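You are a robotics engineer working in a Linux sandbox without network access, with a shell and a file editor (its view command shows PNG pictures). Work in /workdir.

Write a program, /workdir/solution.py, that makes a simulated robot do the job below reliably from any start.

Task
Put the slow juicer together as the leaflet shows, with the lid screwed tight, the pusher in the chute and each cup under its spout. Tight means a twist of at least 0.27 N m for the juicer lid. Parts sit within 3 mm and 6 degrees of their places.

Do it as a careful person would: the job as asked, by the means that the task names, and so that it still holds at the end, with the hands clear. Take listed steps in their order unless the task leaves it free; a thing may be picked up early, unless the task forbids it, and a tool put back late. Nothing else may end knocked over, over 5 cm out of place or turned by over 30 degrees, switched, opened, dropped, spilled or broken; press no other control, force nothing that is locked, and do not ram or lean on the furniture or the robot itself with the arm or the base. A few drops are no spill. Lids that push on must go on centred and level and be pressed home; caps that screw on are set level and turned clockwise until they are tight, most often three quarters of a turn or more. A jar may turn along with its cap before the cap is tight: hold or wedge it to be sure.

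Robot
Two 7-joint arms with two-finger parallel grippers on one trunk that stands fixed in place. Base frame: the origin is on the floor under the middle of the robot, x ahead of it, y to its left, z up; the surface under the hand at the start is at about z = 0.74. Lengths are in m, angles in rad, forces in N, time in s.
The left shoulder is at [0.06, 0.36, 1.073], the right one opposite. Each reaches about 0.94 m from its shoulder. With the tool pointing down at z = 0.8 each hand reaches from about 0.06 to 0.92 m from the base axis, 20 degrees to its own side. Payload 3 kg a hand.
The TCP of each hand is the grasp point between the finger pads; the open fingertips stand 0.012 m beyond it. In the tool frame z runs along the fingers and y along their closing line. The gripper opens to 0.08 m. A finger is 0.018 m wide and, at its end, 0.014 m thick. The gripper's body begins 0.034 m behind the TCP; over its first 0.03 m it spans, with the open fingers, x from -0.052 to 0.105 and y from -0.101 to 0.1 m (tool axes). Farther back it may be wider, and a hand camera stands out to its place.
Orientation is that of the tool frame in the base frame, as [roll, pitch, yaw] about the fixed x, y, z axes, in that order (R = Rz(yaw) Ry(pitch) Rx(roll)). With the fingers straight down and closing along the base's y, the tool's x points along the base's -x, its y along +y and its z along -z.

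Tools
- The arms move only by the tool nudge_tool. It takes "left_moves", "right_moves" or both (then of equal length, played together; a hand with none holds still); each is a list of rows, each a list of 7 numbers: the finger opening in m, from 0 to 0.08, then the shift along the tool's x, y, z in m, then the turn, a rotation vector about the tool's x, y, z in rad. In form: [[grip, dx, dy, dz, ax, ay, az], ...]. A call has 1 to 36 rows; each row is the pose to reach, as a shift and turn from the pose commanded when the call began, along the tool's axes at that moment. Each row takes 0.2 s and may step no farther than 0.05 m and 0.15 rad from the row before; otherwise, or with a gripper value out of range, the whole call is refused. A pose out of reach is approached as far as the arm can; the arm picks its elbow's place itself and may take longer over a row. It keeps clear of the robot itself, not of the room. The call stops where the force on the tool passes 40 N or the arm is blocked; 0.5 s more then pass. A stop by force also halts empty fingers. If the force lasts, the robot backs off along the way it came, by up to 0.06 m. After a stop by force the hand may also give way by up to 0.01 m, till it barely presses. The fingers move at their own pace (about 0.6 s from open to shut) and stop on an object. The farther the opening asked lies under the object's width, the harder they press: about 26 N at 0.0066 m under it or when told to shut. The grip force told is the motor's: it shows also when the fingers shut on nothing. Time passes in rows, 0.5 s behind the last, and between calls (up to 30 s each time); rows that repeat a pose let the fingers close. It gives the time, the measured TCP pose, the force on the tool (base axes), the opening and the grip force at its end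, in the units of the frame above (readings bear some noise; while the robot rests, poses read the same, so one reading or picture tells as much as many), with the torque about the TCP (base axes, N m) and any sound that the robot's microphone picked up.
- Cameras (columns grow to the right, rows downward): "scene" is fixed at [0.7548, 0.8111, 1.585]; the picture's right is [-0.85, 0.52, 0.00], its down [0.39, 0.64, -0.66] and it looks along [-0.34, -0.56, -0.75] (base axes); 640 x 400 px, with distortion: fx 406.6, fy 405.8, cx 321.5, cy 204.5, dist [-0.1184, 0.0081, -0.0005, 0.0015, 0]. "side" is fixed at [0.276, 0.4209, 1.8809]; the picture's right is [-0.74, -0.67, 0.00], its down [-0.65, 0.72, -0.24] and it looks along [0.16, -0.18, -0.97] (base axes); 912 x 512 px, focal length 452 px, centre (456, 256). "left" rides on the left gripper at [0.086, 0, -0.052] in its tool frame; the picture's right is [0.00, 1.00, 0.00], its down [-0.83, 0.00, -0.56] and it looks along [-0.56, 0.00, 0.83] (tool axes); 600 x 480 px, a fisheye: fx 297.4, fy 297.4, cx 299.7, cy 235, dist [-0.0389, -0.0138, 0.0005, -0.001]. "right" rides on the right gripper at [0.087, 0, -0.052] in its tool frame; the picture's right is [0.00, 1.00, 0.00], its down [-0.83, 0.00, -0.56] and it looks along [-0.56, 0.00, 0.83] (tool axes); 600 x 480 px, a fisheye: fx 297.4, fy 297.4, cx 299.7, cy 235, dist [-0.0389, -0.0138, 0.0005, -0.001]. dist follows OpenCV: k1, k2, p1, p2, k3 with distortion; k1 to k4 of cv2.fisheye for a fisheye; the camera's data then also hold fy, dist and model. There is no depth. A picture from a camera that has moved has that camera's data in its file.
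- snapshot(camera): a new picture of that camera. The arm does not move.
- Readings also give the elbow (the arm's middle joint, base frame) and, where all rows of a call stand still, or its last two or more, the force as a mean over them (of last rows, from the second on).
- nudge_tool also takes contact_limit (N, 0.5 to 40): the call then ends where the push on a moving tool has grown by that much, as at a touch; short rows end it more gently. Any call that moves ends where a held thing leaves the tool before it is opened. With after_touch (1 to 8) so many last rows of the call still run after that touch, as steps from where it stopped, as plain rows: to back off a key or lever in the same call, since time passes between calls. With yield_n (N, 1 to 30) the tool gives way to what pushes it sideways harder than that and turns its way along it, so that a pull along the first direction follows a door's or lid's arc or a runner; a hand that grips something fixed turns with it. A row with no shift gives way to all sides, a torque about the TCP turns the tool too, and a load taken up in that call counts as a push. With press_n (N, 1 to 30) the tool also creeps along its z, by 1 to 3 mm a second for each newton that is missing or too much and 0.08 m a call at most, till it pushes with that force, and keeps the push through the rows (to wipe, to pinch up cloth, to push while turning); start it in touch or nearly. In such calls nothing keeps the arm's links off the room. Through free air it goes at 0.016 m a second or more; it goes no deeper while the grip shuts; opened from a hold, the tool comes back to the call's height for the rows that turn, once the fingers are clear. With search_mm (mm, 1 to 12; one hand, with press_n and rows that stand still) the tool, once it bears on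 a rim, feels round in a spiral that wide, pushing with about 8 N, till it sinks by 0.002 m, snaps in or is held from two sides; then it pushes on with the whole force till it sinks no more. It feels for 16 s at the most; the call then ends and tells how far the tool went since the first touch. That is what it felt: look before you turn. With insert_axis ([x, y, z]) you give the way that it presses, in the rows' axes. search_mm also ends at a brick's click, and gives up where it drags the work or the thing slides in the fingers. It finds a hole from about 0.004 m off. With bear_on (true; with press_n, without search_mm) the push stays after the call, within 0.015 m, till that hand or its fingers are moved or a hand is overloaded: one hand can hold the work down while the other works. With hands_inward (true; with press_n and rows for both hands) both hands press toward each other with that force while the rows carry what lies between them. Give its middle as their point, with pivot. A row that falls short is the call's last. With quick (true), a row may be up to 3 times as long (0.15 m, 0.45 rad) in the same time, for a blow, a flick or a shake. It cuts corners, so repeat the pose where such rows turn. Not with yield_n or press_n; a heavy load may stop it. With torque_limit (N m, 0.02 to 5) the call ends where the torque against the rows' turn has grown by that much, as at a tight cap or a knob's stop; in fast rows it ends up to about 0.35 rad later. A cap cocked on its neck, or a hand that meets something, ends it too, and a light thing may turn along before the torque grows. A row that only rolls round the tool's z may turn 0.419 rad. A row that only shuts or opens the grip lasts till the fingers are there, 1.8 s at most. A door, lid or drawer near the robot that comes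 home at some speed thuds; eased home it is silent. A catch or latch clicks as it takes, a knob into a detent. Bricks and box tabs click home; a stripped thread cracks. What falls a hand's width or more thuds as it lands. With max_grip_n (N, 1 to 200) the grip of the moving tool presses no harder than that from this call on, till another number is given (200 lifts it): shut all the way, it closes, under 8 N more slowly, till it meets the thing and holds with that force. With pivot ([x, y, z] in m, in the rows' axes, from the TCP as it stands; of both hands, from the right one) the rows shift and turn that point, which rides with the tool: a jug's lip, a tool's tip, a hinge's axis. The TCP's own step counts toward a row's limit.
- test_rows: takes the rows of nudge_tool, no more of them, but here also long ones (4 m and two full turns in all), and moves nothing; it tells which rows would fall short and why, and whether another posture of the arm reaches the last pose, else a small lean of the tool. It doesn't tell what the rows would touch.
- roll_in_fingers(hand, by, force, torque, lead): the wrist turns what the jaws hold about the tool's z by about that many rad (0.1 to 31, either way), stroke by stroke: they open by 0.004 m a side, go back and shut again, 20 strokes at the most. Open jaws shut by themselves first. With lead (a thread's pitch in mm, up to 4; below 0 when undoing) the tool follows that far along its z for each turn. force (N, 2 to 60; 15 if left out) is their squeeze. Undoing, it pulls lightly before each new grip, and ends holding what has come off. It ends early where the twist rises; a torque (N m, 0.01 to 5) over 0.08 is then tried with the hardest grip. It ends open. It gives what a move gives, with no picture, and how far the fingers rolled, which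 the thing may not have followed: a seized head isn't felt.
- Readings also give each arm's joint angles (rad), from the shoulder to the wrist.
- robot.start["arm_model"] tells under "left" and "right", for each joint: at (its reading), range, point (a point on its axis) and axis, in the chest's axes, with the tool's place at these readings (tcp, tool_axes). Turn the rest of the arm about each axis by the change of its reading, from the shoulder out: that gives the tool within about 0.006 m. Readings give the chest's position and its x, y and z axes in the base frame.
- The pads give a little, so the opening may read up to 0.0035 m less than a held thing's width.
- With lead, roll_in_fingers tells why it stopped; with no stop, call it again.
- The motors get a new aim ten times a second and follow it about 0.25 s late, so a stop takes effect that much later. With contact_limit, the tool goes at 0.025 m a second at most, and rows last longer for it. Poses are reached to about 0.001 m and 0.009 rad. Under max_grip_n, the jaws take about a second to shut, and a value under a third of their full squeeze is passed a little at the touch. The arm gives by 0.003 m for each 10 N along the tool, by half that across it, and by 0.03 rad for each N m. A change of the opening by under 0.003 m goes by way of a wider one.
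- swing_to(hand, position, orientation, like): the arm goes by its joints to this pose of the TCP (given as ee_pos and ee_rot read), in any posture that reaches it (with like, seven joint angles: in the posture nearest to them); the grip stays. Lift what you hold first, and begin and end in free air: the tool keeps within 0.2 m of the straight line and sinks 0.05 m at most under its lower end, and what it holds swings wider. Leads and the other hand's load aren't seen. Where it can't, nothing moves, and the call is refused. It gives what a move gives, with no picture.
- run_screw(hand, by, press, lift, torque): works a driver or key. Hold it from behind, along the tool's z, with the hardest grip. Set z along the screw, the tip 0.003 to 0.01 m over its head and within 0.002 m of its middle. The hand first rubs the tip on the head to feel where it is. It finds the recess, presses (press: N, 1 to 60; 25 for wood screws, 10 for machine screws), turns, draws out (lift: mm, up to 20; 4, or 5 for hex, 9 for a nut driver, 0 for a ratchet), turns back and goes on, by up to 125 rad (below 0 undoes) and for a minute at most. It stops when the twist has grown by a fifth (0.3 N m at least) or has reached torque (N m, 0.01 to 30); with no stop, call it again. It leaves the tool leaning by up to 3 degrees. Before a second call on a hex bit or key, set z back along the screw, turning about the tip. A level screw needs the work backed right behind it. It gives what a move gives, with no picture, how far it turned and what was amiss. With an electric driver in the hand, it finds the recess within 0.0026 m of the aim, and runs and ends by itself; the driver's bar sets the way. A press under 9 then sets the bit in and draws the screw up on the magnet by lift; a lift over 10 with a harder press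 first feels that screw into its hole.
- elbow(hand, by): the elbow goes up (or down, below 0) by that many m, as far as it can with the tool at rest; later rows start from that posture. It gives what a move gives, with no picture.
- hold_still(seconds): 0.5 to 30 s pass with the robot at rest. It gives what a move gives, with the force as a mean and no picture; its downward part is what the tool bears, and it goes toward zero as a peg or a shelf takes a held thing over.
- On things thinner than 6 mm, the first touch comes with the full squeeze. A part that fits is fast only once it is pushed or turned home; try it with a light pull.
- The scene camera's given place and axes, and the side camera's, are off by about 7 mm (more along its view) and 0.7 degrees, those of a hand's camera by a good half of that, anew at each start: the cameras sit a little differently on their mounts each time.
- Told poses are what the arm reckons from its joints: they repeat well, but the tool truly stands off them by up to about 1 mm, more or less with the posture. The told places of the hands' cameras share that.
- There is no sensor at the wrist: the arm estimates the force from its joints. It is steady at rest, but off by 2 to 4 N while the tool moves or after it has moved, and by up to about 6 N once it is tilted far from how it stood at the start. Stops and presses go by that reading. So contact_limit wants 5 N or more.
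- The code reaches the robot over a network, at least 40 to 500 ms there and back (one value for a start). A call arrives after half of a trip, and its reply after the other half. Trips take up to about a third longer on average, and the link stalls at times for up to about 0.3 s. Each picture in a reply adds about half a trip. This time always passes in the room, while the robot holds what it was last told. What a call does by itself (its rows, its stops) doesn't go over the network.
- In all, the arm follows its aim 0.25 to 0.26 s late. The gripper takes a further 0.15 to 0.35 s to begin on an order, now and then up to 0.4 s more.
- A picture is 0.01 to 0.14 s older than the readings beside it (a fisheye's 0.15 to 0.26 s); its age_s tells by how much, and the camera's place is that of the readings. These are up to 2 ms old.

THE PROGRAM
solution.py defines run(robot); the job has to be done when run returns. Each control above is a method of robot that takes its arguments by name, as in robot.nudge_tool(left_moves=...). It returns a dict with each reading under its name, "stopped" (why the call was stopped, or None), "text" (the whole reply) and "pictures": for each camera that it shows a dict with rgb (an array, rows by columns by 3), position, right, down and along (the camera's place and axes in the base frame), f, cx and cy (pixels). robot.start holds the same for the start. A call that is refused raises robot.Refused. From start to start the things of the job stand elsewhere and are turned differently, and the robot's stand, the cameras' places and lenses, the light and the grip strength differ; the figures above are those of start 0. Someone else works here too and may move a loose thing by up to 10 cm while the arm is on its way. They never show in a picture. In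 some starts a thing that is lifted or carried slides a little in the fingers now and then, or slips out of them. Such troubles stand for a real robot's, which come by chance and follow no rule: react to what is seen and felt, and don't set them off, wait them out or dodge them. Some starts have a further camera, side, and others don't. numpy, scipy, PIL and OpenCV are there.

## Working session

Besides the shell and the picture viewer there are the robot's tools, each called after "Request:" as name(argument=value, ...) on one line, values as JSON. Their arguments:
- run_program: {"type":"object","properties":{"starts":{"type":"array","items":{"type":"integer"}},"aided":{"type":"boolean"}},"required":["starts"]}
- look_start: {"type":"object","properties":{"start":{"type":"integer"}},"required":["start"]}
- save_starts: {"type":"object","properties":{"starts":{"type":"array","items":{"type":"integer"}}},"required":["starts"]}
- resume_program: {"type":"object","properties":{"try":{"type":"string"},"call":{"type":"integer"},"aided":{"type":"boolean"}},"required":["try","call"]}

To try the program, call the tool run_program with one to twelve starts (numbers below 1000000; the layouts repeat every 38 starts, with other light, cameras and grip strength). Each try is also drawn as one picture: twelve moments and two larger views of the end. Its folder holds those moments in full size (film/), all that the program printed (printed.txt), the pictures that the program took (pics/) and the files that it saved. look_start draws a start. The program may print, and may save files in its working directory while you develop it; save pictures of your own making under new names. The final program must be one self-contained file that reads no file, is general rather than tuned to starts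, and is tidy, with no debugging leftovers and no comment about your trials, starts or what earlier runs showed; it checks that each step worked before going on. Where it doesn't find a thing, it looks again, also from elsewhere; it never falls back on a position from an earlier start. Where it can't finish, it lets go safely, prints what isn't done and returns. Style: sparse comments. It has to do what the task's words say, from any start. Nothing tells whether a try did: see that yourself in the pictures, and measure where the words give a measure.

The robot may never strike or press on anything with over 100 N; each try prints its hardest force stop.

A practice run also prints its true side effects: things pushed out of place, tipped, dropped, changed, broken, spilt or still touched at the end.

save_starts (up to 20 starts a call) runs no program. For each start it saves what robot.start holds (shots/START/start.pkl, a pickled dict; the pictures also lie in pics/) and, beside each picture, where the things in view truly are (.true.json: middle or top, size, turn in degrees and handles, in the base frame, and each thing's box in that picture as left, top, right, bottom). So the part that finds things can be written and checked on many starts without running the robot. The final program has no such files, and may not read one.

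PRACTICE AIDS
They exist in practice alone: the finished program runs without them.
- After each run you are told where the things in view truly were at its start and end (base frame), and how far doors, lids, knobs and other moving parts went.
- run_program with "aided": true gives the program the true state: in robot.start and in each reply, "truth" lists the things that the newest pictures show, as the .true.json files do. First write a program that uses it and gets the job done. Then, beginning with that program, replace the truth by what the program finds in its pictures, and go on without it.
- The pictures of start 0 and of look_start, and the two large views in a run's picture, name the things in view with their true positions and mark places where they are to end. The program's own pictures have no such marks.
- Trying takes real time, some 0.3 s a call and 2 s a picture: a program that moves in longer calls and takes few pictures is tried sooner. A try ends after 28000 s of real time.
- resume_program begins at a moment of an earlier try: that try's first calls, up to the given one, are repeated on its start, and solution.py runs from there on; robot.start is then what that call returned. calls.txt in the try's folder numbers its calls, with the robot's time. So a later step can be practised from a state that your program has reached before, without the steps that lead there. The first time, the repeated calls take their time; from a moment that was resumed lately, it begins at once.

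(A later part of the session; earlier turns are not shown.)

```bash
cd /workdir && wc -l src/*.py && cat src/a_head.py src/b_shape.py src/c_view.py
```

```text
   95 src/a_head.py
   79 src/b_shape.py
  178 src/c_view.py
  280 src/d_parts.py
  191 src/e_arm.py
  275 src/f_plan.py
  407 src/g_job.py
 1505 total
"""Assembles the slow juicer: cups, bowl, seal, cage, sieve, auger, lid, pusher.

The hand cameras find each part by fitting its outline; the same fit measures how a part lies in the fingers.
"""
from collections import Counter, namedtuple
from contextlib import suppress
from itertools import product

import cv2
import numpy as np
from scipy.ndimage import grey_closing, maximum_filter1d
from scipy.sparse.csgraph import dijkstra
from scipy.spatial.transform import Rotation

MM = 0.001
TABLE = 0.74
BOARD = 0.011
UP = np.array([0.0, 0.0, 1.0])
DOWN = np.diag([-1.0, 1.0, -1.0])


# ---------------------------------------------------------------- geometry

def turn(vector):
    return cv2.Rodrigues(np.array(vector, float))[0]


def turn_of(R):
    return Rotation.from_matrix(R).as_rotvec()


def unit(v):
    return v / (np.linalg.norm(v, axis=-1, keepdims=True) + 1e-12)


def wrap(angle, period=2 * np.pi):
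    return (angle + period / 2) % period - period / 2


def frame(p=(0, 0, 0), R=np.eye(3)):
    T = np.eye(4)
    T[:3, :3], T[:3, 3] = R, p
    return T


def inverse(T):
    return frame(-T[:3, :3].T @ T[:3, 3], T[:3, :3].T)


def apply(T, points):
    return points @ T[:3, :3].T + T[:3, 3]


def spin(angle):
    return frame(R=turn([0, 0, angle]))


def shifted(T, shift):
    return frame(T[:3, 3] + shift, T[:3, :3])


def raised(T, height):
    return shifted(T, UP * height)


def along(T, distance):
    return shifted(T, T[:3, 2] * distance)


def tilt_of(T):
    return np.arccos(np.clip(T[2, 2], -1, 1))


def yaw_of(T):
    return np.arctan2(T[1, 0] - T[0, 1], T[0, 0] + T[1, 1])


def skyward(T):
    """The direction round the frame's own z in which its side faces up."""
    return np.arctan2(T[2, 1], T[2, 0])


def pointing(yaw, pitch=0.0):
    return turn([0, 0, yaw]) @ turn([0, -pitch, 0]) @ DOWN


def between(A, B, t):
    R = A[:3, :3] @ turn(t * turn_of(A[:3, :3].T @ B[:3, :3]))
    return frame(A[:3, 3] + t * (B[:3, 3] - A[:3, 3]), R)


def box_corners(box):
    return np.array(np.meshgrid(*np.reshape(box, (3, 2)))).reshape(3, -1).T


# ---------------------------------------------------------------- shapes

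class Shape:
    """Turned profiles [(r, z), ...] and boxes (x0, x1, y0, y1, z0, z1), in mm, standing on z = 0."""

    def __init__(self, profiles=(), boxes=(), rings=(), clear=False, pitch=3.0):
        self.profiles = [np.array(p, float) * MM for p in profiles]
        self.boxes = [np.reshape(b, (3, 2)) * MM for b in boxes]
        self.clear, self.pitch = clear, pitch * MM
        self.radius = max([p[:, 0].max() for p in self.profiles], default=0.0)
        self.height = max([p[:, 1].max() for p in self.profiles] + [b[2, 1] for b in self.boxes])
        self.middle = UP * self.height / 2
        self.walls, creases = [], []
        filled = np.zeros((640, 320), np.uint8)
        for p in self.profiles:
            cv2.fillPoly(filled, [np.int32(np.round(p * 2000 + [0, 160]))], 1)
            step = np.roll(p, -1, 0) - p
            normals = unit(np.c_[step[:, 1], -step[:, 0]])
            for k in np.flatnonzero(p[:, 0] > 0):
                self.walls.append((p[k], step[k], normals[k]))
                creases.append(self._circle(*p[k], normals[k - 1], normals[k]))
        for y, r, z in rings:
            creases.append(self._circle(r * MM, z * MM, [0, 1], [0, -1]) + np.r_[0, y * MM, np.zeros(10)])
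        creases += [line for box in self.boxes for line in self._box_lines(box)]
        self.creases = np.vstack(creases)
        outside, inside = (cv2.distanceTransform(m, cv2.DIST_L2, 5) for m in (1 - filled, filled))
        self.field = np.minimum(outside - inside, 400) / 2000

    def _circle(self, r, z, first, second):
        a = np.linspace(0, 2 * np.pi, int(2 * np.pi * r / self.pitch) + 6, endpoint=False)[:, None]
        out = np.hstack([np.cos(a), np.sin(a), 0 * a])
        return np.hstack([out * r + UP * z, np.cross(UP, out)] + [out * n[0] + UP * n[1] for n in (first, second)])

    def _box_lines(self, box):
        for k in range(3):
            i, j = (k + 1) % 3, (k + 2) % 3
            for a, b in ((0, 0), (0, 1), (1, 0), (1, 1)):
                line = np.zeros((max(1, int(np.ptp(box[k]) / self.pitch)), 12))
                line[:, k] = box[k, 0] + np.ptp(box[k]) * (np.arange(len(line)) + 0.5) / len(line)
                line[:, [i, j, 3 + k, 6 + i, 9 + j]] = box[i, a], box[j, b], 1, 2 * a - 1, 2 * b - 1
                yield line

    def distance(self, points):
        r, z = np.hypot(points[..., 0], points[..., 1]), points[..., 2]
        d = self.field[np.clip(z * 2000 + 160.5, 0, 639).astype(int), np.minimum(r * 2000 + 0.5, 319).astype(int)]
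        for box in self.boxes:
            over = np.maximum(box[:, 0] - points, points - box[:, 1])
            d = np.minimum(d, np.linalg.norm(np.maximum(over, 0), axis=-1) + np.minimum(over.max(-1), 0))
        return d

    def outline(self, eye):
        """Points, tangents and weights of the edges that show from this place."""
        points, tangents, first, second = np.split(self.creases, 4, 1)
        facing = [((eye - points) * n).sum(1) > 0 for n in (first, second)]
        weights = np.where(facing[0] != facing[1], 1.0, 0.35 * (facing[0] | self.clear))
        for start, step, (nr, nz) in self.walls:
            count = int(np.linalg.norm(step) / self.pitch)
            cos = (nr * start[0] + nz * (start[1] - eye[2])) / (nr * np.hypot(*eye[:2]) + 1e-12)
            for side in (-1, 1) if count and abs(cos) < 0.97 else ():
                a = np.arctan2(eye[1], eye[0]) + side * np.arccos(cos)
                plane = np.array([[np.cos(a), np.sin(a), 0], UP])
                line = (start + step * (np.arange(count)[:, None] + 0.5) / count) @ plane
                points, weights = np.vstack([points, line]), np.r_[weights, np.ones(count)]
                tangents = np.vstack([tangents, np.tile(unit(step @ plane), (count, 1))])
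        points, tangents, weights = (v[weights > 0] for v in (points, tangents, weights))
        shows = ~self.hides(points, eye)
        return points[shows], tangents[shows], weights[shows]

    def hides(self, points, eye):
        hidden, left = np.zeros(len(points), bool), np.arange(0 if self.clear else len(points))
        way, gone = unit(points - eye), np.linalg.norm(points - eye, axis=1) - 0.002
        for _ in range(30):
            if len(left):
                d = self.distance(eye + way[left] * gone[left, None])
                hidden[left], gone[left] = d < -0.0007, gone[left] - np.maximum(d, 0.0012)
                left = left[~hidden[left] & (gone[left] > 0)]
        return hidden


# ---------------------------------------------------------------- pictures

def finger_boxes(opening):
    for side in (-1, 1):
        for x, y0, y1, z0, z1 in ((9, 0, 14, -5, 12), (10, 7, 20, -14, -5), (10.5, 9, 26, -34, -14)):
            y = sorted(side * (opening / 2 + v * MM) for v in (y0, y1))
            yield np.array([-x * MM, x * MM, *y, z0 * MM, z1 * MM])


def told_pose(picture):
    return frame(picture['position'], np.array([picture[k] for k in ('right', 'down', 'along')]).T)


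class View:
    """A hand camera's picture. The mount is the camera's true pose in its told frame; screens are things that may hide others.

    A tone is log brightness, red over green and green over blue, each relative to the table's wood.
    """

    def __init__(self, picture, tool, opening, mount, screens=()):
        self.told, self.screens = told_pose(picture), screens
        self.f, self.centre = picture['f'], np.array([picture['cx'], picture['cy']])
        self.lens, self.tool, self.opening = picture['dist'], tool, opening
        rgb = cv2.GaussianBlur(np.float32(picture['rgb']), (0, 0), 0.7)
        level = cv2.GaussianBlur(rgb, (0, 0), 3) + 30
        mix = np.float32([[1 / 3, 1 / 3, 1 / 3], [1, 0, -1], [0.5, -1, 0.5]]).T
        self.slopes = [cv2.Scharr(rgb, -1, *d) / (32 * level) @ mix for d in ((1, 0), (0, 1))]
        self.lit = np.zeros(rgb.shape[:2], np.uint8)
        cv2.circle(self.lit, np.int32(self.centre), int(self.f * 0.98), 1, -1)
        self.noise = 0.012 + 1.2 * np.median(np.linalg.norm(self.slopes[0], axis=2)[self.lit > 0])
        tone = np.log(rgb + 12) @ np.float32([[1 / 3, 1 / 3, 1 / 3], [1, -1, 0], [0, 1, -1]]).T
        warm = tone[(self.lit > 0) & (tone[..., 1] + tone[..., 2] > 0.25)]
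        self.tone = tone - np.median(warm[warm[:, 0] >= np.median(warm[:, 0])], 0) if len(warm) else tone
        self.mount(mount)

    def mount(self, mount):
        self.pose = self.told @ mount
        self.place, self.inward = self.pose[:3, 3], inverse(self.pose)
        hand = np.zeros_like(self.lit)
        for box in finger_boxes(self.opening):
            cv2.fillConvexPoly(hand, cv2.convexHull(np.int32(self.project(apply(self.tool, box_corners(box))))), 1)
        body = np.linspace([0.024, -0.104, -0.034], [0.024, 0.104, -0.034], 20)
        edge = self.project(apply(self.tool, body))
        cv2.fillPoly(hand, [np.int32(np.vstack([edge, edge[[-1, 0]] + [0, 999]]))], 1)
        free = self.lit & (1 - hand)
        self.free = cv2.erode(free, np.ones((5, 5), np.uint8), borderValue=0, borderType=cv2.BORDER_CONSTANT)

    def cover(self, shape, pose):
        hull = cv2.convexHull(np.int32(self.project(apply(pose, shape.creases[:, :3]))))
        cv2.fillConvexPoly(self.free, hull, 0)
        cv2.polylines(self.free, [hull], True, 0, 5)

    def project(self, points):
        q = apply(self.inward, points)
        r = np.hypot(q[..., 0], q[..., 1]) + 1e-9
        a = np.arctan2(r, q[..., 2])
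        k, s = self.lens, np.minimum(a * a, 1.7)
        return self.centre + q[..., :2] * (self.f * a * (1 + s * (k[0] + s * (k[1] + s * (k[2] + s * k[3])))) / r)[..., None]

    def pick(self, image, uv):
        u, v = (np.clip(uv[..., k] + 0.5, 0, image.shape[1 - k] - 1).astype(int) for k in (0, 1))
        return image[v, u]

    def sees(self, points):
        return self.pick(self.free, self.project(points)) > 0

    def sample(self, image, points):
        uv = np.float32(self.project(points))
        return cv2.remap(image, uv[..., 0], uv[..., 1], cv2.INTER_LINEAR), self.pick(self.free, uv)

    def shows(self, points, shape):
        """Which of these points of a shape are in the picture and not behind a screen."""
        shows = self.sees(points)
        for screen in self.screens:
            if screen.shape is not shape and screen.pose is not None:
                shows &= ~screen.shape.hides(apply(inverse(screen.pose), points), apply(inverse(screen.pose), self.place))
        return shows

    def edges(self, shape, pose):
        points, tangents, weights = shape.outline(apply(inverse(pose), self.place))
        keep = self.shows(apply(pose, points), shape)
        return points[keep], tangents[keep], weights[keep]

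    def share_shown(self, shape, pose):
        return len(self.edges(shape, pose)[0]) / (len(shape.outline(apply(inverse(pose), self.place))[0]) + 1)

    def match(self, points, tangents, spread):
        """For each edge point: the way across it (pixels per metre), the offset of the picture's edge, and its support."""
        ray = points - self.place
        across, scale = unit(np.cross(ray, tangents)), self.f / np.linalg.norm(ray, axis=1, keepdims=True)
        uv, beside, ahead = self.project(np.stack([points, points + across / scale, points + tangents * 1e-4]))
        t = unit(ahead - uv)
        n = np.c_[-t[:, 1], t[:, 0]]
        n *= ((beside - uv) * n).sum(1, keepdims=True)
        step = max(0.5, spread / 5)
        s = np.arange(-13, 14) * step
        line = np.float32(uv[:, None] + s[:, None] * n[:, None])
        gx, gy = (cv2.remap(g, line[..., 0], line[..., 1], cv2.INTER_LINEAR) for g in self.slopes)
        tx, ty = np.float32(t.T[:, :, None, None])
        strong, stray = np.linalg.norm(gy * tx - gx * ty, axis=2), np.linalg.norm(gx * tx + gy * ty, axis=2)
        a, b, c = strong[:, :-2], strong[:, 1:-1], strong[:, 2:]
        offset = s[1:-1] + step * 0.5 * (a - c) / np.minimum(a - 2 * b + c, -1e-9)
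        power = (np.maximum(b - 1.5 * stray[:, 1:-1], 0) * ((b >= a) & (b > c))) ** 2
        offset = np.where(power > 0, offset, 0)
        weight = power / (power + self.noise ** 2) * np.exp(-0.5 * (offset / spread) ** 2)
        return across * scale, (weight * offset).sum(1) / (weight.sum(1) + 1e-9), weight.max(1)


def nudged(T, step):
    return frame(T[:3, 3] + step[:3], turn(step[3:]) @ T[:3, :3])


def normal_equations(view, edges, pose, spread, pivots):
    points, tangents, weights = edges
    points = apply(pose, points)
    across, offset, support = view.match(points, tangents @ pose[:3, :3].T, spread)
    J = np.hstack([np.hstack([across, np.cross(points - pivot, across)]) for pivot in pivots])
    weighted = J * (weights * support / (support + 0.15) / (4 + spread ** 2))[:, None]
    return weighted.T @ J, weighted.T @ offset


def fit(shape, pose, views, spreads=(5, 4, 3, 2, 1.5, 1, 1), freedom=(0.02,) * 3 + (0.3,) * 3, axes=np.eye(3)):
    """Moves the shape onto the pictures' edges; freedom says how far it may shift and turn along the axes."""
    basis = np.kron(np.eye(2), axes)
    stiffness = basis @ np.diag(np.array(freedom) ** -2.0) @ basis.T
    centred, gone = pose @ frame(shape.middle), np.zeros(6)
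    for k, spread in enumerate(spreads):
        if k % 3 == 0:
            edges = [view.edges(shape, pose) for view in views]
        H, b = stiffness.copy(), -stiffness @ gone
        for view, e in zip(views, edges):
            if len(e[0]):
                dH, db = normal_equations(view, e, pose, spread, [centred[:3, 3]])
                H, b = H + dH, b + db
        step = 1.3 * np.linalg.solve(H, b)
        centred, gone = nudged(centred, step), gone + step
        pose = centred @ frame(-shape.middle)
    return pose


def support(shape, pose, views):
    """The share of the shape's edges that the pictures confirm."""
    found, total = 0.0, 8.0
    for view in views:
        points, tangents, weights = view.edges(shape, pose)
        if len(points):
            found += weights @ view.match(apply(pose, points), tangents @ pose[:3, :3].T, 1.0)[2]
            total += weights.sum()
    return found / total


def follow(shape, expected, others, view, margin, freedom, axes=np.eye(3)):
    """Support and pose of the fit near the expected pose, or of one farther off that is better by the margin."""
    poses = [fit(shape, expected, [view], (3, 2, 1.5, 1, 1), freedom, axes)]
    poses += [fit(shape, pose, [view], (10, 8, 6, 4, 3, 2, 1.5, 1, 1), freedom, axes) for pose in [expected] + others]
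    scores = np.array([support(shape, pose, [view]) for pose in poses])
    best = scores.argmax() if scores.max() > scores[0] + margin else 0
    return scores[best], poses[best]


def calibrate(shape, pose, views, spreads=(8, 8, 7, 6, 5, 4, 4, 3, 3, 2, 2, 1.5, 1.5, 1, 1, 1, 0.8, 0.8)):
    """Finds the camera's mount and the pose of a standing shape together."""
    stiffness = np.diag(np.array([0.02, 0.02, 0.0004, 0.001, 0.001, 0.1] + [0.005] * 3 + [0.008] * 3) ** -2.0)
    mount, gone = np.eye(4), np.zeros(12)
    for spread in spreads:
        H, b = stiffness.copy(), -stiffness @ gone
        for view in views:
            view.mount(mount)
            dH, db = normal_equations(view, view.edges(shape, pose), pose, spread, [pose[:3, 3], view.place])
            basis = np.kron(np.diag([1, 1, 0, 0]), np.eye(3)) - np.kron(np.diag([0, 0, 1, 1]), view.told[:3, :3])
            H, b = H + basis.T @ dH @ basis, b + basis.T @ db
        step = 1.3 * np.linalg.solve(H, b)
        pose, mount, gone = nudged(pose, step[:6]), nudged(mount, step[6:]), gone + step
    for view in views:
        view.mount(mount)
    return pose, mount
```

```bash
cd /workdir && cat src/d_parts.py
```

```text
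# ---------------------------------------------------------------- parts

class Part:
    """Lengths in mm. The paint (tone, spread) shows at the spot (r, z), the flank's after a fall; rims (r, z) guide the search.

    The seat is (mate, y and z in the base's frame, z at which the part first meets the others).
    A grip is (radius of the pinched wall or 0, TCP height, width, opening). For a fallen part there are more of them, the holds,
    and the handles (x, z, roll of the closing line, width). Set down at one of its slants, a part falls upright.
    """

    def __init__(self, name, profiles, paint, spot, seat=('', 0, 0, 0), grip=(), rims=(), lugs=(), order=0,
                 holds=(), handles=(), slants=(), inner_rings=(), flank=None, drop=0, sink=0, turns=False, **drawing):
        self.name, self.paint, self.flank, self.order, self.turns, self.slants = name, paint, flank or paint, order, turns, slants
        self.round, self.shape = Shape(profiles, **drawing), Shape(profiles, lugs, **drawing)
        self.detail = Shape(profiles, rings=inner_rings, **drawing) if inner_rings else self.shape
        self.lugs = Shape(boxes=lugs, clear=True) if lugs else None
        around = np.arange(8) * np.pi / 4
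        self.spots = np.c_[spot[0] * np.cos(around), spot[0] * np.sin(around), np.full(8, spot[1])] * MM
        self.rims, self.grip, self.holds, self.handles = np.array(rims) * MM, np.array(grip) * MM, np.array(holds) * MM, handles
        self.mate, self.rise, self.drop, self.sink = seat[0], (seat[3] - seat[2]) * MM, drop * MM, sink * MM
        self.seat = frame([0, seat[1] * MM, seat[2] * MM], turn([0, 0, -np.pi / 2]))
        self.is_cup = seat[1] != 0
        self.lead = np.array([0, 0.035 * np.sign(seat[1]), 0.018]) if self.is_cup else UP * (self.rise + 0.03)
        self.pose, self.fell = None, False

    def centre(self, pose=None):
        return apply(self.pose if pose is None else pose, self.shape.middle)

    def covers(self, places, height):
        local = apply(inverse(self.pose), places * [1, 1, 0] + UP * (TABLE + height))
        return (self.shape.distance(local) < 0.012) | (np.linalg.norm((places - self.centre())[..., :2], axis=-1) < self.shape.radius)

    def grips(self, lean, yaws, lies):
        """Extra cost, tool pose in the part's frame, opening and width of each grip at this lean from the part's axis."""
        even_depth = UP * (0.012 * (max(np.cos(lean), 0) - 1) + 0.009 * abs(np.sin(lean)))
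        for R in (pointing(yaw, lean) for yaw in yaws):
            offers = [(0, even_depth, self.grip)] if abs(lean) < (1.1 if self.grip[0] else 2.0) else []
            offers += [(2, -0.005 * R[:, 2], hold) for hold in self.holds if lies and (abs(lean) > 2 or not hold[0])]
            for cost, shift, (wall, height, width, opening) in offers:
                for side in (-1, 1) if wall else (0,):
                    yield cost, frame(UP * height + shift + R[:, 1] * wall * side, R), opening, width
        for x, z, roll, width in self.handles if lies else ():
            for yaw in (0, np.pi):
                grip, opening = frame([x * MM, 0, z * MM], turn([roll, 0, 0]) @ pointing(yaw, lean)), (width + 20) * MM
                if self.round.distance(apply(grip, finger_points(opening))).min() > 0.003:
                    yield 2, grip, opening, width * MM


CLEAR = [(-0.3, -0.13, -0.2), (0.4, 0.12, 0.14)]
GREY = [(-0.5, -0.15, -0.25), (0.7, 0.12, 0.14)]
DARK = [(-1.5, -0.13, -0.22), (0.5, 0.14, 0.16)]
STEEL = [(0.0, -0.18, -0.29), (0.45, 0.1, 0.12)]
SURE = 0.42
Level = namedtuple('Level', 'grid taken')
Offer = namedtuple('Offer', 'score pose views level')
BOARD_SHAPE = Shape(boxes=[(-150, 150, -130, 130, 0, 11)], pitch=8)
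LEAFLET_SHAPE = Shape(boxes=[(0, 330, -215, 215, -120, 3)], pitch=50)


def make_base():
    body = [(0, 6), (60, 6), (54.9, 105.4), (54.9, 113.6), (50.9, 113.6), (50.9, 105.4), (6.4, 105.4), (6.4, 134.4),
            (4.3, 137), (0, 137)]
    base = Part('base', [body], [(-0.52, 0.48, -0.27), (0.6, 0.2, 0.13)], (30, 90))
    base.round = base.shape = Shape([body], [(-63.5, 63.5, -127.6, 127.6, 0, 6)], [(93, 28.8, 7), (-93, 28.8, 7)])
    return base


def make_parts():
    """The loose parts, in the leaflet's order."""
    cup = [(0, 0), (27, 0), (27.9, 78)]
    cup_holds = [(0, 40, 55, 76), (0, 13, 55, 76)]
    posts = [(42, 44.5, -4.7, 4.7, 8, 52), (-44.5, -42, -4.7, 4.7, 8, 52)]
    return [
        Part('juice cup', [cup + [(0, 78)]], CLEAR, (10, 60), ('base', 93, 8, 10), (0, 70, 55, 80),
             rims=[(27, 0), (27, 78)], holds=cup_holds, inner_rings=[(0, 24.7, 78), (0, 24, 4)], clear=True),
        Part('pulp cup', [cup + [(24.7, 78), (24, 4), (0, 4)]], DARK, (8, 70), ('base', -93, 8, 10), (0, 70, 55, 80),
             rims=[(26.5, 78)], holds=cup_holds, flank=STEEL),
        Part('bowl', [[(0, 0), (49.7, 0), (49.7, 52), (0, 52)]], CLEAR, (28, 15), ('base', 0, 105.4, 137), (48.5, 48, 3, 30),
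             rims=[(49, 1), (49, 52)], lugs=[(49, 83.8, -14.1, 14.1, 1, 15.8), (-83.8, -49, -9.9, 9.9, 0, 14.7)], order=1,
             handles=[(69, 8, 0, 28), (-69, 8, 0, 20), (69, 8, np.pi / 2, 15), (-69, 8, np.pi / 2, 15)],
             slants=(0.45, 0.85), rings=[(0, 7.6, 3.4)], clear=True),
        Part('seal', [[(8.5, 0), (15, 0), (16, 1), (16, 9), (15, 10), (8.5, 10), (7.5, 9), (7.5, 1)]],
             [(-0.4, 0.37, 0.42), (0.4, 0.12, 0.16)], (11.5, 9), ('base', 0, 109.4, 137), (0, 14, 31, 50),
             slants=(0.45, 0.85), drop=5, pitch=1.5),
        Part('cage', [[(41.7, z0), (45.8, z0), (45.8, z1), (41.7, z1)] for z0, z1 in ((0, 8), (52, 62))], GREY, (44, 61),
             ('bowl', 0, 109.4, 158), (43.8, 64, 4, 30), rims=[(44, 6), (44, 61)],
             lugs=posts + [p[2:4] + p[:2] + p[4:] for p in posts], order=4, holds=[(43.8, 3, 4, 30)], slants=(0.45,)),
        Part('sieve', [[(0, 0), (28.8, 0), (40.2, 61.7), (40.3, 76), (36.8, 76), (25, 3), (0, 3)]], DARK, (15, 68),
             ('cage', 0, 109.4, 172), (38.6, 77, 3.5, 30), rims=[(38.5, 76)], holds=[(0, 10, 62, 80)], flank=STEEL),
        Part('auger', [[(0, 0), (21.1, 0), (27.8, 56.4), (23.9, 62.6), (8.8, 63.6), (8.8, 84), (0, 84)]],
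             [(-0.63, 0.23, 0.25), (0.35, 0.1, 0.14)], (10, 35), ('base', 0, 119.4, 186), (0, 79, 17.5, 44),
             holds=[(0, 42, 53, 72), (0, 13, 46, 68)], turns=True, pitch=2),
        Part('lid', [[(0, 0), (54.8, 0), (51.1, 43), (22.6, 61), (22.6, 106), (0, 106)]], CLEAR, (35, 35),
             ('bowl', 0, 151.4, 172), (0, 94, 45, 80), rims=[(54, 2), (51, 43), (22, 106)],
             holds=[(0, 82, 45, 72), (52.8, 5, 4, 30)], slants=(0.45,), sink=4.4, turns=True, rings=[(0, 19.2, 57.4)], clear=True),
        Part('pusher', [[(0, 0), (17.3, 0), (18.2, 42.2), (23.8, 42.2), (23.8, 45.8), (11.1, 47.3), (11.3, 68), (0, 68)]],
             [(-1.3, -0.14, -0.25), (0.4, 0.1, 0.12)], (8, 30), ('lid', 0, 211.2, 254), (0, 63, 23, 50),
             holds=[(0, 26, 36, 54), (0, 10, 35, 54)], flank=[(-0.9, -0.15, -0.26), (0.3, 0.1, 0.12)], pitch=2),
    ]


def likeness(tones, paint):
    return np.exp(-0.5 * (((tones - paint[0]) / paint[1]) ** 2).sum(-1))


def table_grid(centre, half, step=0.0025):
    x, y = (np.arange(c - h, c + h, step) for c, h in zip(centre, half))
    return np.stack(np.meshgrid(x, y, [TABLE], indexing='ij'), -1)[:, :, 0]


def mean_over(views, grid, measure):
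    """Averages a map over the views that see each place; near views count more."""
    total, count = 0.0, 0.2
    for view in views:
        tones, seen = view.sample(view.tone, grid)
        weight = seen * np.minimum(0.16 / ((grid - view.place) ** 2).sum(-1), 1.5) ** 1.5
        total, count = total + weight * measure(tones), count + weight
    return total / count


def rim_map(views, grid, radius):
    """How well a level circle of this radius, centred on each place of the grid, lies on edges."""
    def directions(tones):
        gx, gy = (cv2.Sobel(tones * np.float32([1, 2, 2]), -1, *d) / 8 for d in ((1, 0), (0, 1)))
        return ((gx + 1j * gy) ** 2).sum(-1) / ((gx ** 2 + gy ** 2).sum(-1) + 0.03 ** 2)

    field, step = mean_over(views, grid, directions), grid[0, 1, 1] - grid[0, 0, 1]
    span = np.arange(-int(radius / step) - 3, int(radius / step) + 4) * step
    place = span + 1j * span[:, None]
    kernel = np.exp(-0.5 * ((abs(place) - radius) / 0.0025) ** 2 + 2j * np.angle(place))
    return sum(cv2.filter2D(f(field), -1, f(kernel), borderType=cv2.BORDER_CONSTANT) for f in (np.real, np.imag)) / abs(kernel).sum()


def likely_places(part, views, grid, taken, fallen=False):
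    if len(part.rims) and not fallen:
        heat = np.max([sum(rim_map(views, grid + UP * (z + lift), r) for r, z in part.rims) for lift in (0, BOARD)], 0)
    else:
        height = min(part.shape.radius, part.shape.height) if fallen else part.spots[0, 2]
        heat = mean_over(views, grid + UP * (height + 0.003), lambda tones: likeness(tones, part.flank if fallen else part.paint))
        size = part.shape.radius / 0.005
        heat = cv2.GaussianBlur(heat, (0, 0), size) - 0.7 * cv2.GaussianBlur(heat, (0, 0), 2.5 * size)
    for other in taken:
        heat[other.covers(grid, 0.03 if fallen else 0.01)] = 0
    places = []
    while len(places) < 5 and heat.max() > max([0.02] + [0.4 * h for h, _ in places]):
        place = grid[np.unravel_index(heat.argmax(), heat.shape)]
        places.append((heat.max(), place))
        heat[np.linalg.norm(grid - place, axis=-1) < 0.04] = 0
    return [place for _, place in places]


def nearest_views(views, point, count=4):
    return sorted((v for v in views if v.sees(point)), key=lambda v: np.linalg.norm(v.place - point))[:count]


def merit(part, pose, views):
    points = apply(pose, part.spots)
    tones = np.vstack([v.pick(v.tone, v.project(points[v.shows(points, part.shape)])) for v in views] + [[9.0] * 3])
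    paint = np.maximum(likeness(tones, part.paint), likeness(tones, part.flank) * (tilt_of(pose) > 0.5)).mean()
    shown = max([view.share_shown(part.round, pose) for view in views], default=0.0)
    return support(part.round, pose, views) * min(1.0, 0.4 + 2 * paint) * min(1.0, shown / 0.45)


def attitudes(part, place, tilt, count):
    height = abs(np.cos(tilt)) * part.shape.height / 2 + np.sin(tilt) * part.shape.radius * 0.8 + 0.004
    for a in np.arange(count) * 2 * np.pi / count:
        yield frame(place + UP * height, turn([tilt * np.cos(a), tilt * np.sin(a), 0])) @ frame(-part.shape.middle)


def best_fit(part, starts, views):
    poses = [fit(part.round, pose, views, (7, 6, 5, 4, 3, 2)) for pose in starts]
    pose = fit(part.round, max(poses, key=lambda pose: merit(part, pose, views)), views, (3, 2, 1.5, 1, 1))
    return merit(part, pose, views), pose


def shaken(part, score, pose, views):
    """Tries poses round a doubtful fit for a better one."""
    for step in np.random.default_rng(0).normal(size=(24, 6)) * np.repeat([0.004, 0.2], 3):
        start = nudged(pose @ frame(part.shape.middle), step) @ frame(-part.shape.middle)
        trial = fit(part.round, start, views, (6, 5, 4, 3, 2, 1))
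        score, pose = max((score, pose), (merit(part, trial, views), trial), key=lambda offer: offer[0])
    return score, pose


def settled(part, pose, views):
    """Refines a pose; a part that leans less than a board's edge would make it lean is stood flat."""
    pose = fit(part.shape, pose, views, (3, 2, 1.5, 1, 1))
    foot = TABLE + BOARD * (pose[2, 3] > TABLE + BOARD / 2)
    if tilt_of(pose) > 0.3 * BOARD / part.shape.radius or abs(pose[2, 3] - foot) > 0.004:
        return pose
    pose = frame([*part.centre(pose)[:2], foot], turn([0, 0, yaw_of(pose)]))
    return fit(part.shape, pose, views, (2, 1.5, 1, 1), (0.01, 0.01, 0.0003, 1e-4, 1e-4, 0.1))


def with_yaw(part, pose, views):
    turned = [pose @ spin(a) for a in np.arange(0, 2 * np.pi / part.order, 0.04)] if part.order else [pose]
    return max(turned, key=lambda pose: support(part.lugs, pose, views)) if part.order else pose


def which_way_up(part, pose, views):
    """The pose, or the same end over end where the finer edges confirm that better."""
    flipped = pose @ frame(2 * part.shape.middle, turn([np.pi, 0, 0]))
    poses = [settled(part, with_yaw(part, either, views), views) for either in (pose, flipped)]
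    bias = 1.0 if part.name == 'seal' else 0.01
    return max(poses, key=lambda pose: support(part.detail, pose, views) + bias * pose[2, 2])


def guesses(part, views, grid, taken):
    """Sets of poses to start from: standing, leaning on a board's edge, fallen."""
    for place in likely_places(part, views, grid, taken):
        yield [*attitudes(part, place, 0.0, 1)]
        yield [*attitudes(part, place, np.arcsin(min(0.55, 0.009 / part.shape.radius)), 6)]
    for place in likely_places(part, views, grid, taken, fallen=True):
        for tilt, count in ((0.0, 1), (1.5, 12), (np.pi, 1)) + ((0.8, 10),) * part.fell:
            yield [*attitudes(part, place, tilt, count)]


def plausible(part, pose, level):
    foot = apply(pose, part.shape.creases[:, :3])[:, 2].min() - level.grid[0, 0, 2]
    return -0.012 < foot < 0.035 and not any(other.covers(part.centre(pose), 0.03) for other in level.taken)


def offers(part, views, levels):
    """Fits of the part, the likely ones first; after a fall the best of them are then shaken."""
    made = []
    for level in levels:
        for starts in guesses(part, views, *level):
            near = nearest_views(views, part.centre(starts[0]))
            made.append(Offer(*best_fit(part, starts, near), near, level))
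            yield made[-1]
    for offer in sorted(made, key=lambda offer: -offer.score)[:10] if part.fell else ():
        yield Offer(*shaken(part, offer.score, offer.pose, offer.views), offer.views, offer.level)


def search(part, views, levels):
    """The part's pose on one of these levels (a grid and the things that stand on it), or None."""
    best = Offer(SURE, None, [], None)
    for offer in offers(part, views, levels):
        if offer.score > best.score and plausible(part, offer.pose, offer.level):
            best = offer
        if best.score > 0.6:
            break
    return None if best.pose is None else settled(part, with_yaw(part, best.pose, best.views), best.views)


def find_sheet(views, centre, inside, outside, shade):
    """Places a large flat thing near the centre: the shade is high at the inside points and low at the outside ones."""
    points, shades = np.vstack([inside, outside]), [np.float32(shade(view.tone)) for view in views]
    best = frame(centre)
    for reach, steps, twist in ((0.12, 13, 0.4), (0.02, 9, 0.06)):
        shifts = np.linspace(-reach, reach, steps)
        poses = [nudged(best, np.array([x, y, 0, 0, 0, a])) for x in shifts for y in shifts for a in shifts * twist / reach]
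        spots = np.array([apply(pose, points) for pose in poses])
        values, seen = np.array([view.sample(image, spots) for view, image in zip(views, shades)]).swapaxes(0, 1)
        means = (values * seen).sum(0) / (seen.sum(0) + 0.1)
        scores = means[:, :len(inside)].mean(1) - means[:, len(inside):].mean(1)
        best = poses[scores.argmax()]
    return best if scores.max() > 0.25 else None


def border(x, y):
    t = np.linspace(-1, 1, 9)[:, None]
    return np.vstack([t * [x, 0, 0] + [0, s * y, 0] for s in (-1, 1)] + [t * [0, y, 0] + [s * x, 0, 0] for s in (-1, 1)])


def find_board(views, centre):
    inside, outside = (np.vstack([border(0.15 + d, 0.13 + d) for d in ds]) for ds in ((-0.006, -0.02), (0.006, 0.02)))
    pose = find_sheet(views, centre, inside + UP * BOARD, outside, lambda tone: np.clip(-2 * tone[..., 0], 0, 1))
    return None if pose is None else fit(BOARD_SHAPE, pose, views, freedom=(0.01, 0.01, 1e-4, 1e-4, 1e-4, 0.05))


def find_leaflet(views, centre):
    slope = frame(R=turn([0, -0.94, 0]))
    inside, outside = (np.vstack([border(0.1 + d, 0.21 + d)[:27] for d in ds]) + [0.1, 0, 0] for ds in ((-0.006, -0.02), (0.008, 0.02)))
    inside, outside = apply(slope, inside), apply(slope, outside)
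    outside[:, 2] = np.maximum(outside[:, 2], 0)
    pose = find_sheet(views, centre, inside, outside, lambda tone: np.clip(-3 * (tone[..., 1] + tone[..., 2]), 0, 1))
    return None if pose is None else pose @ slope
```

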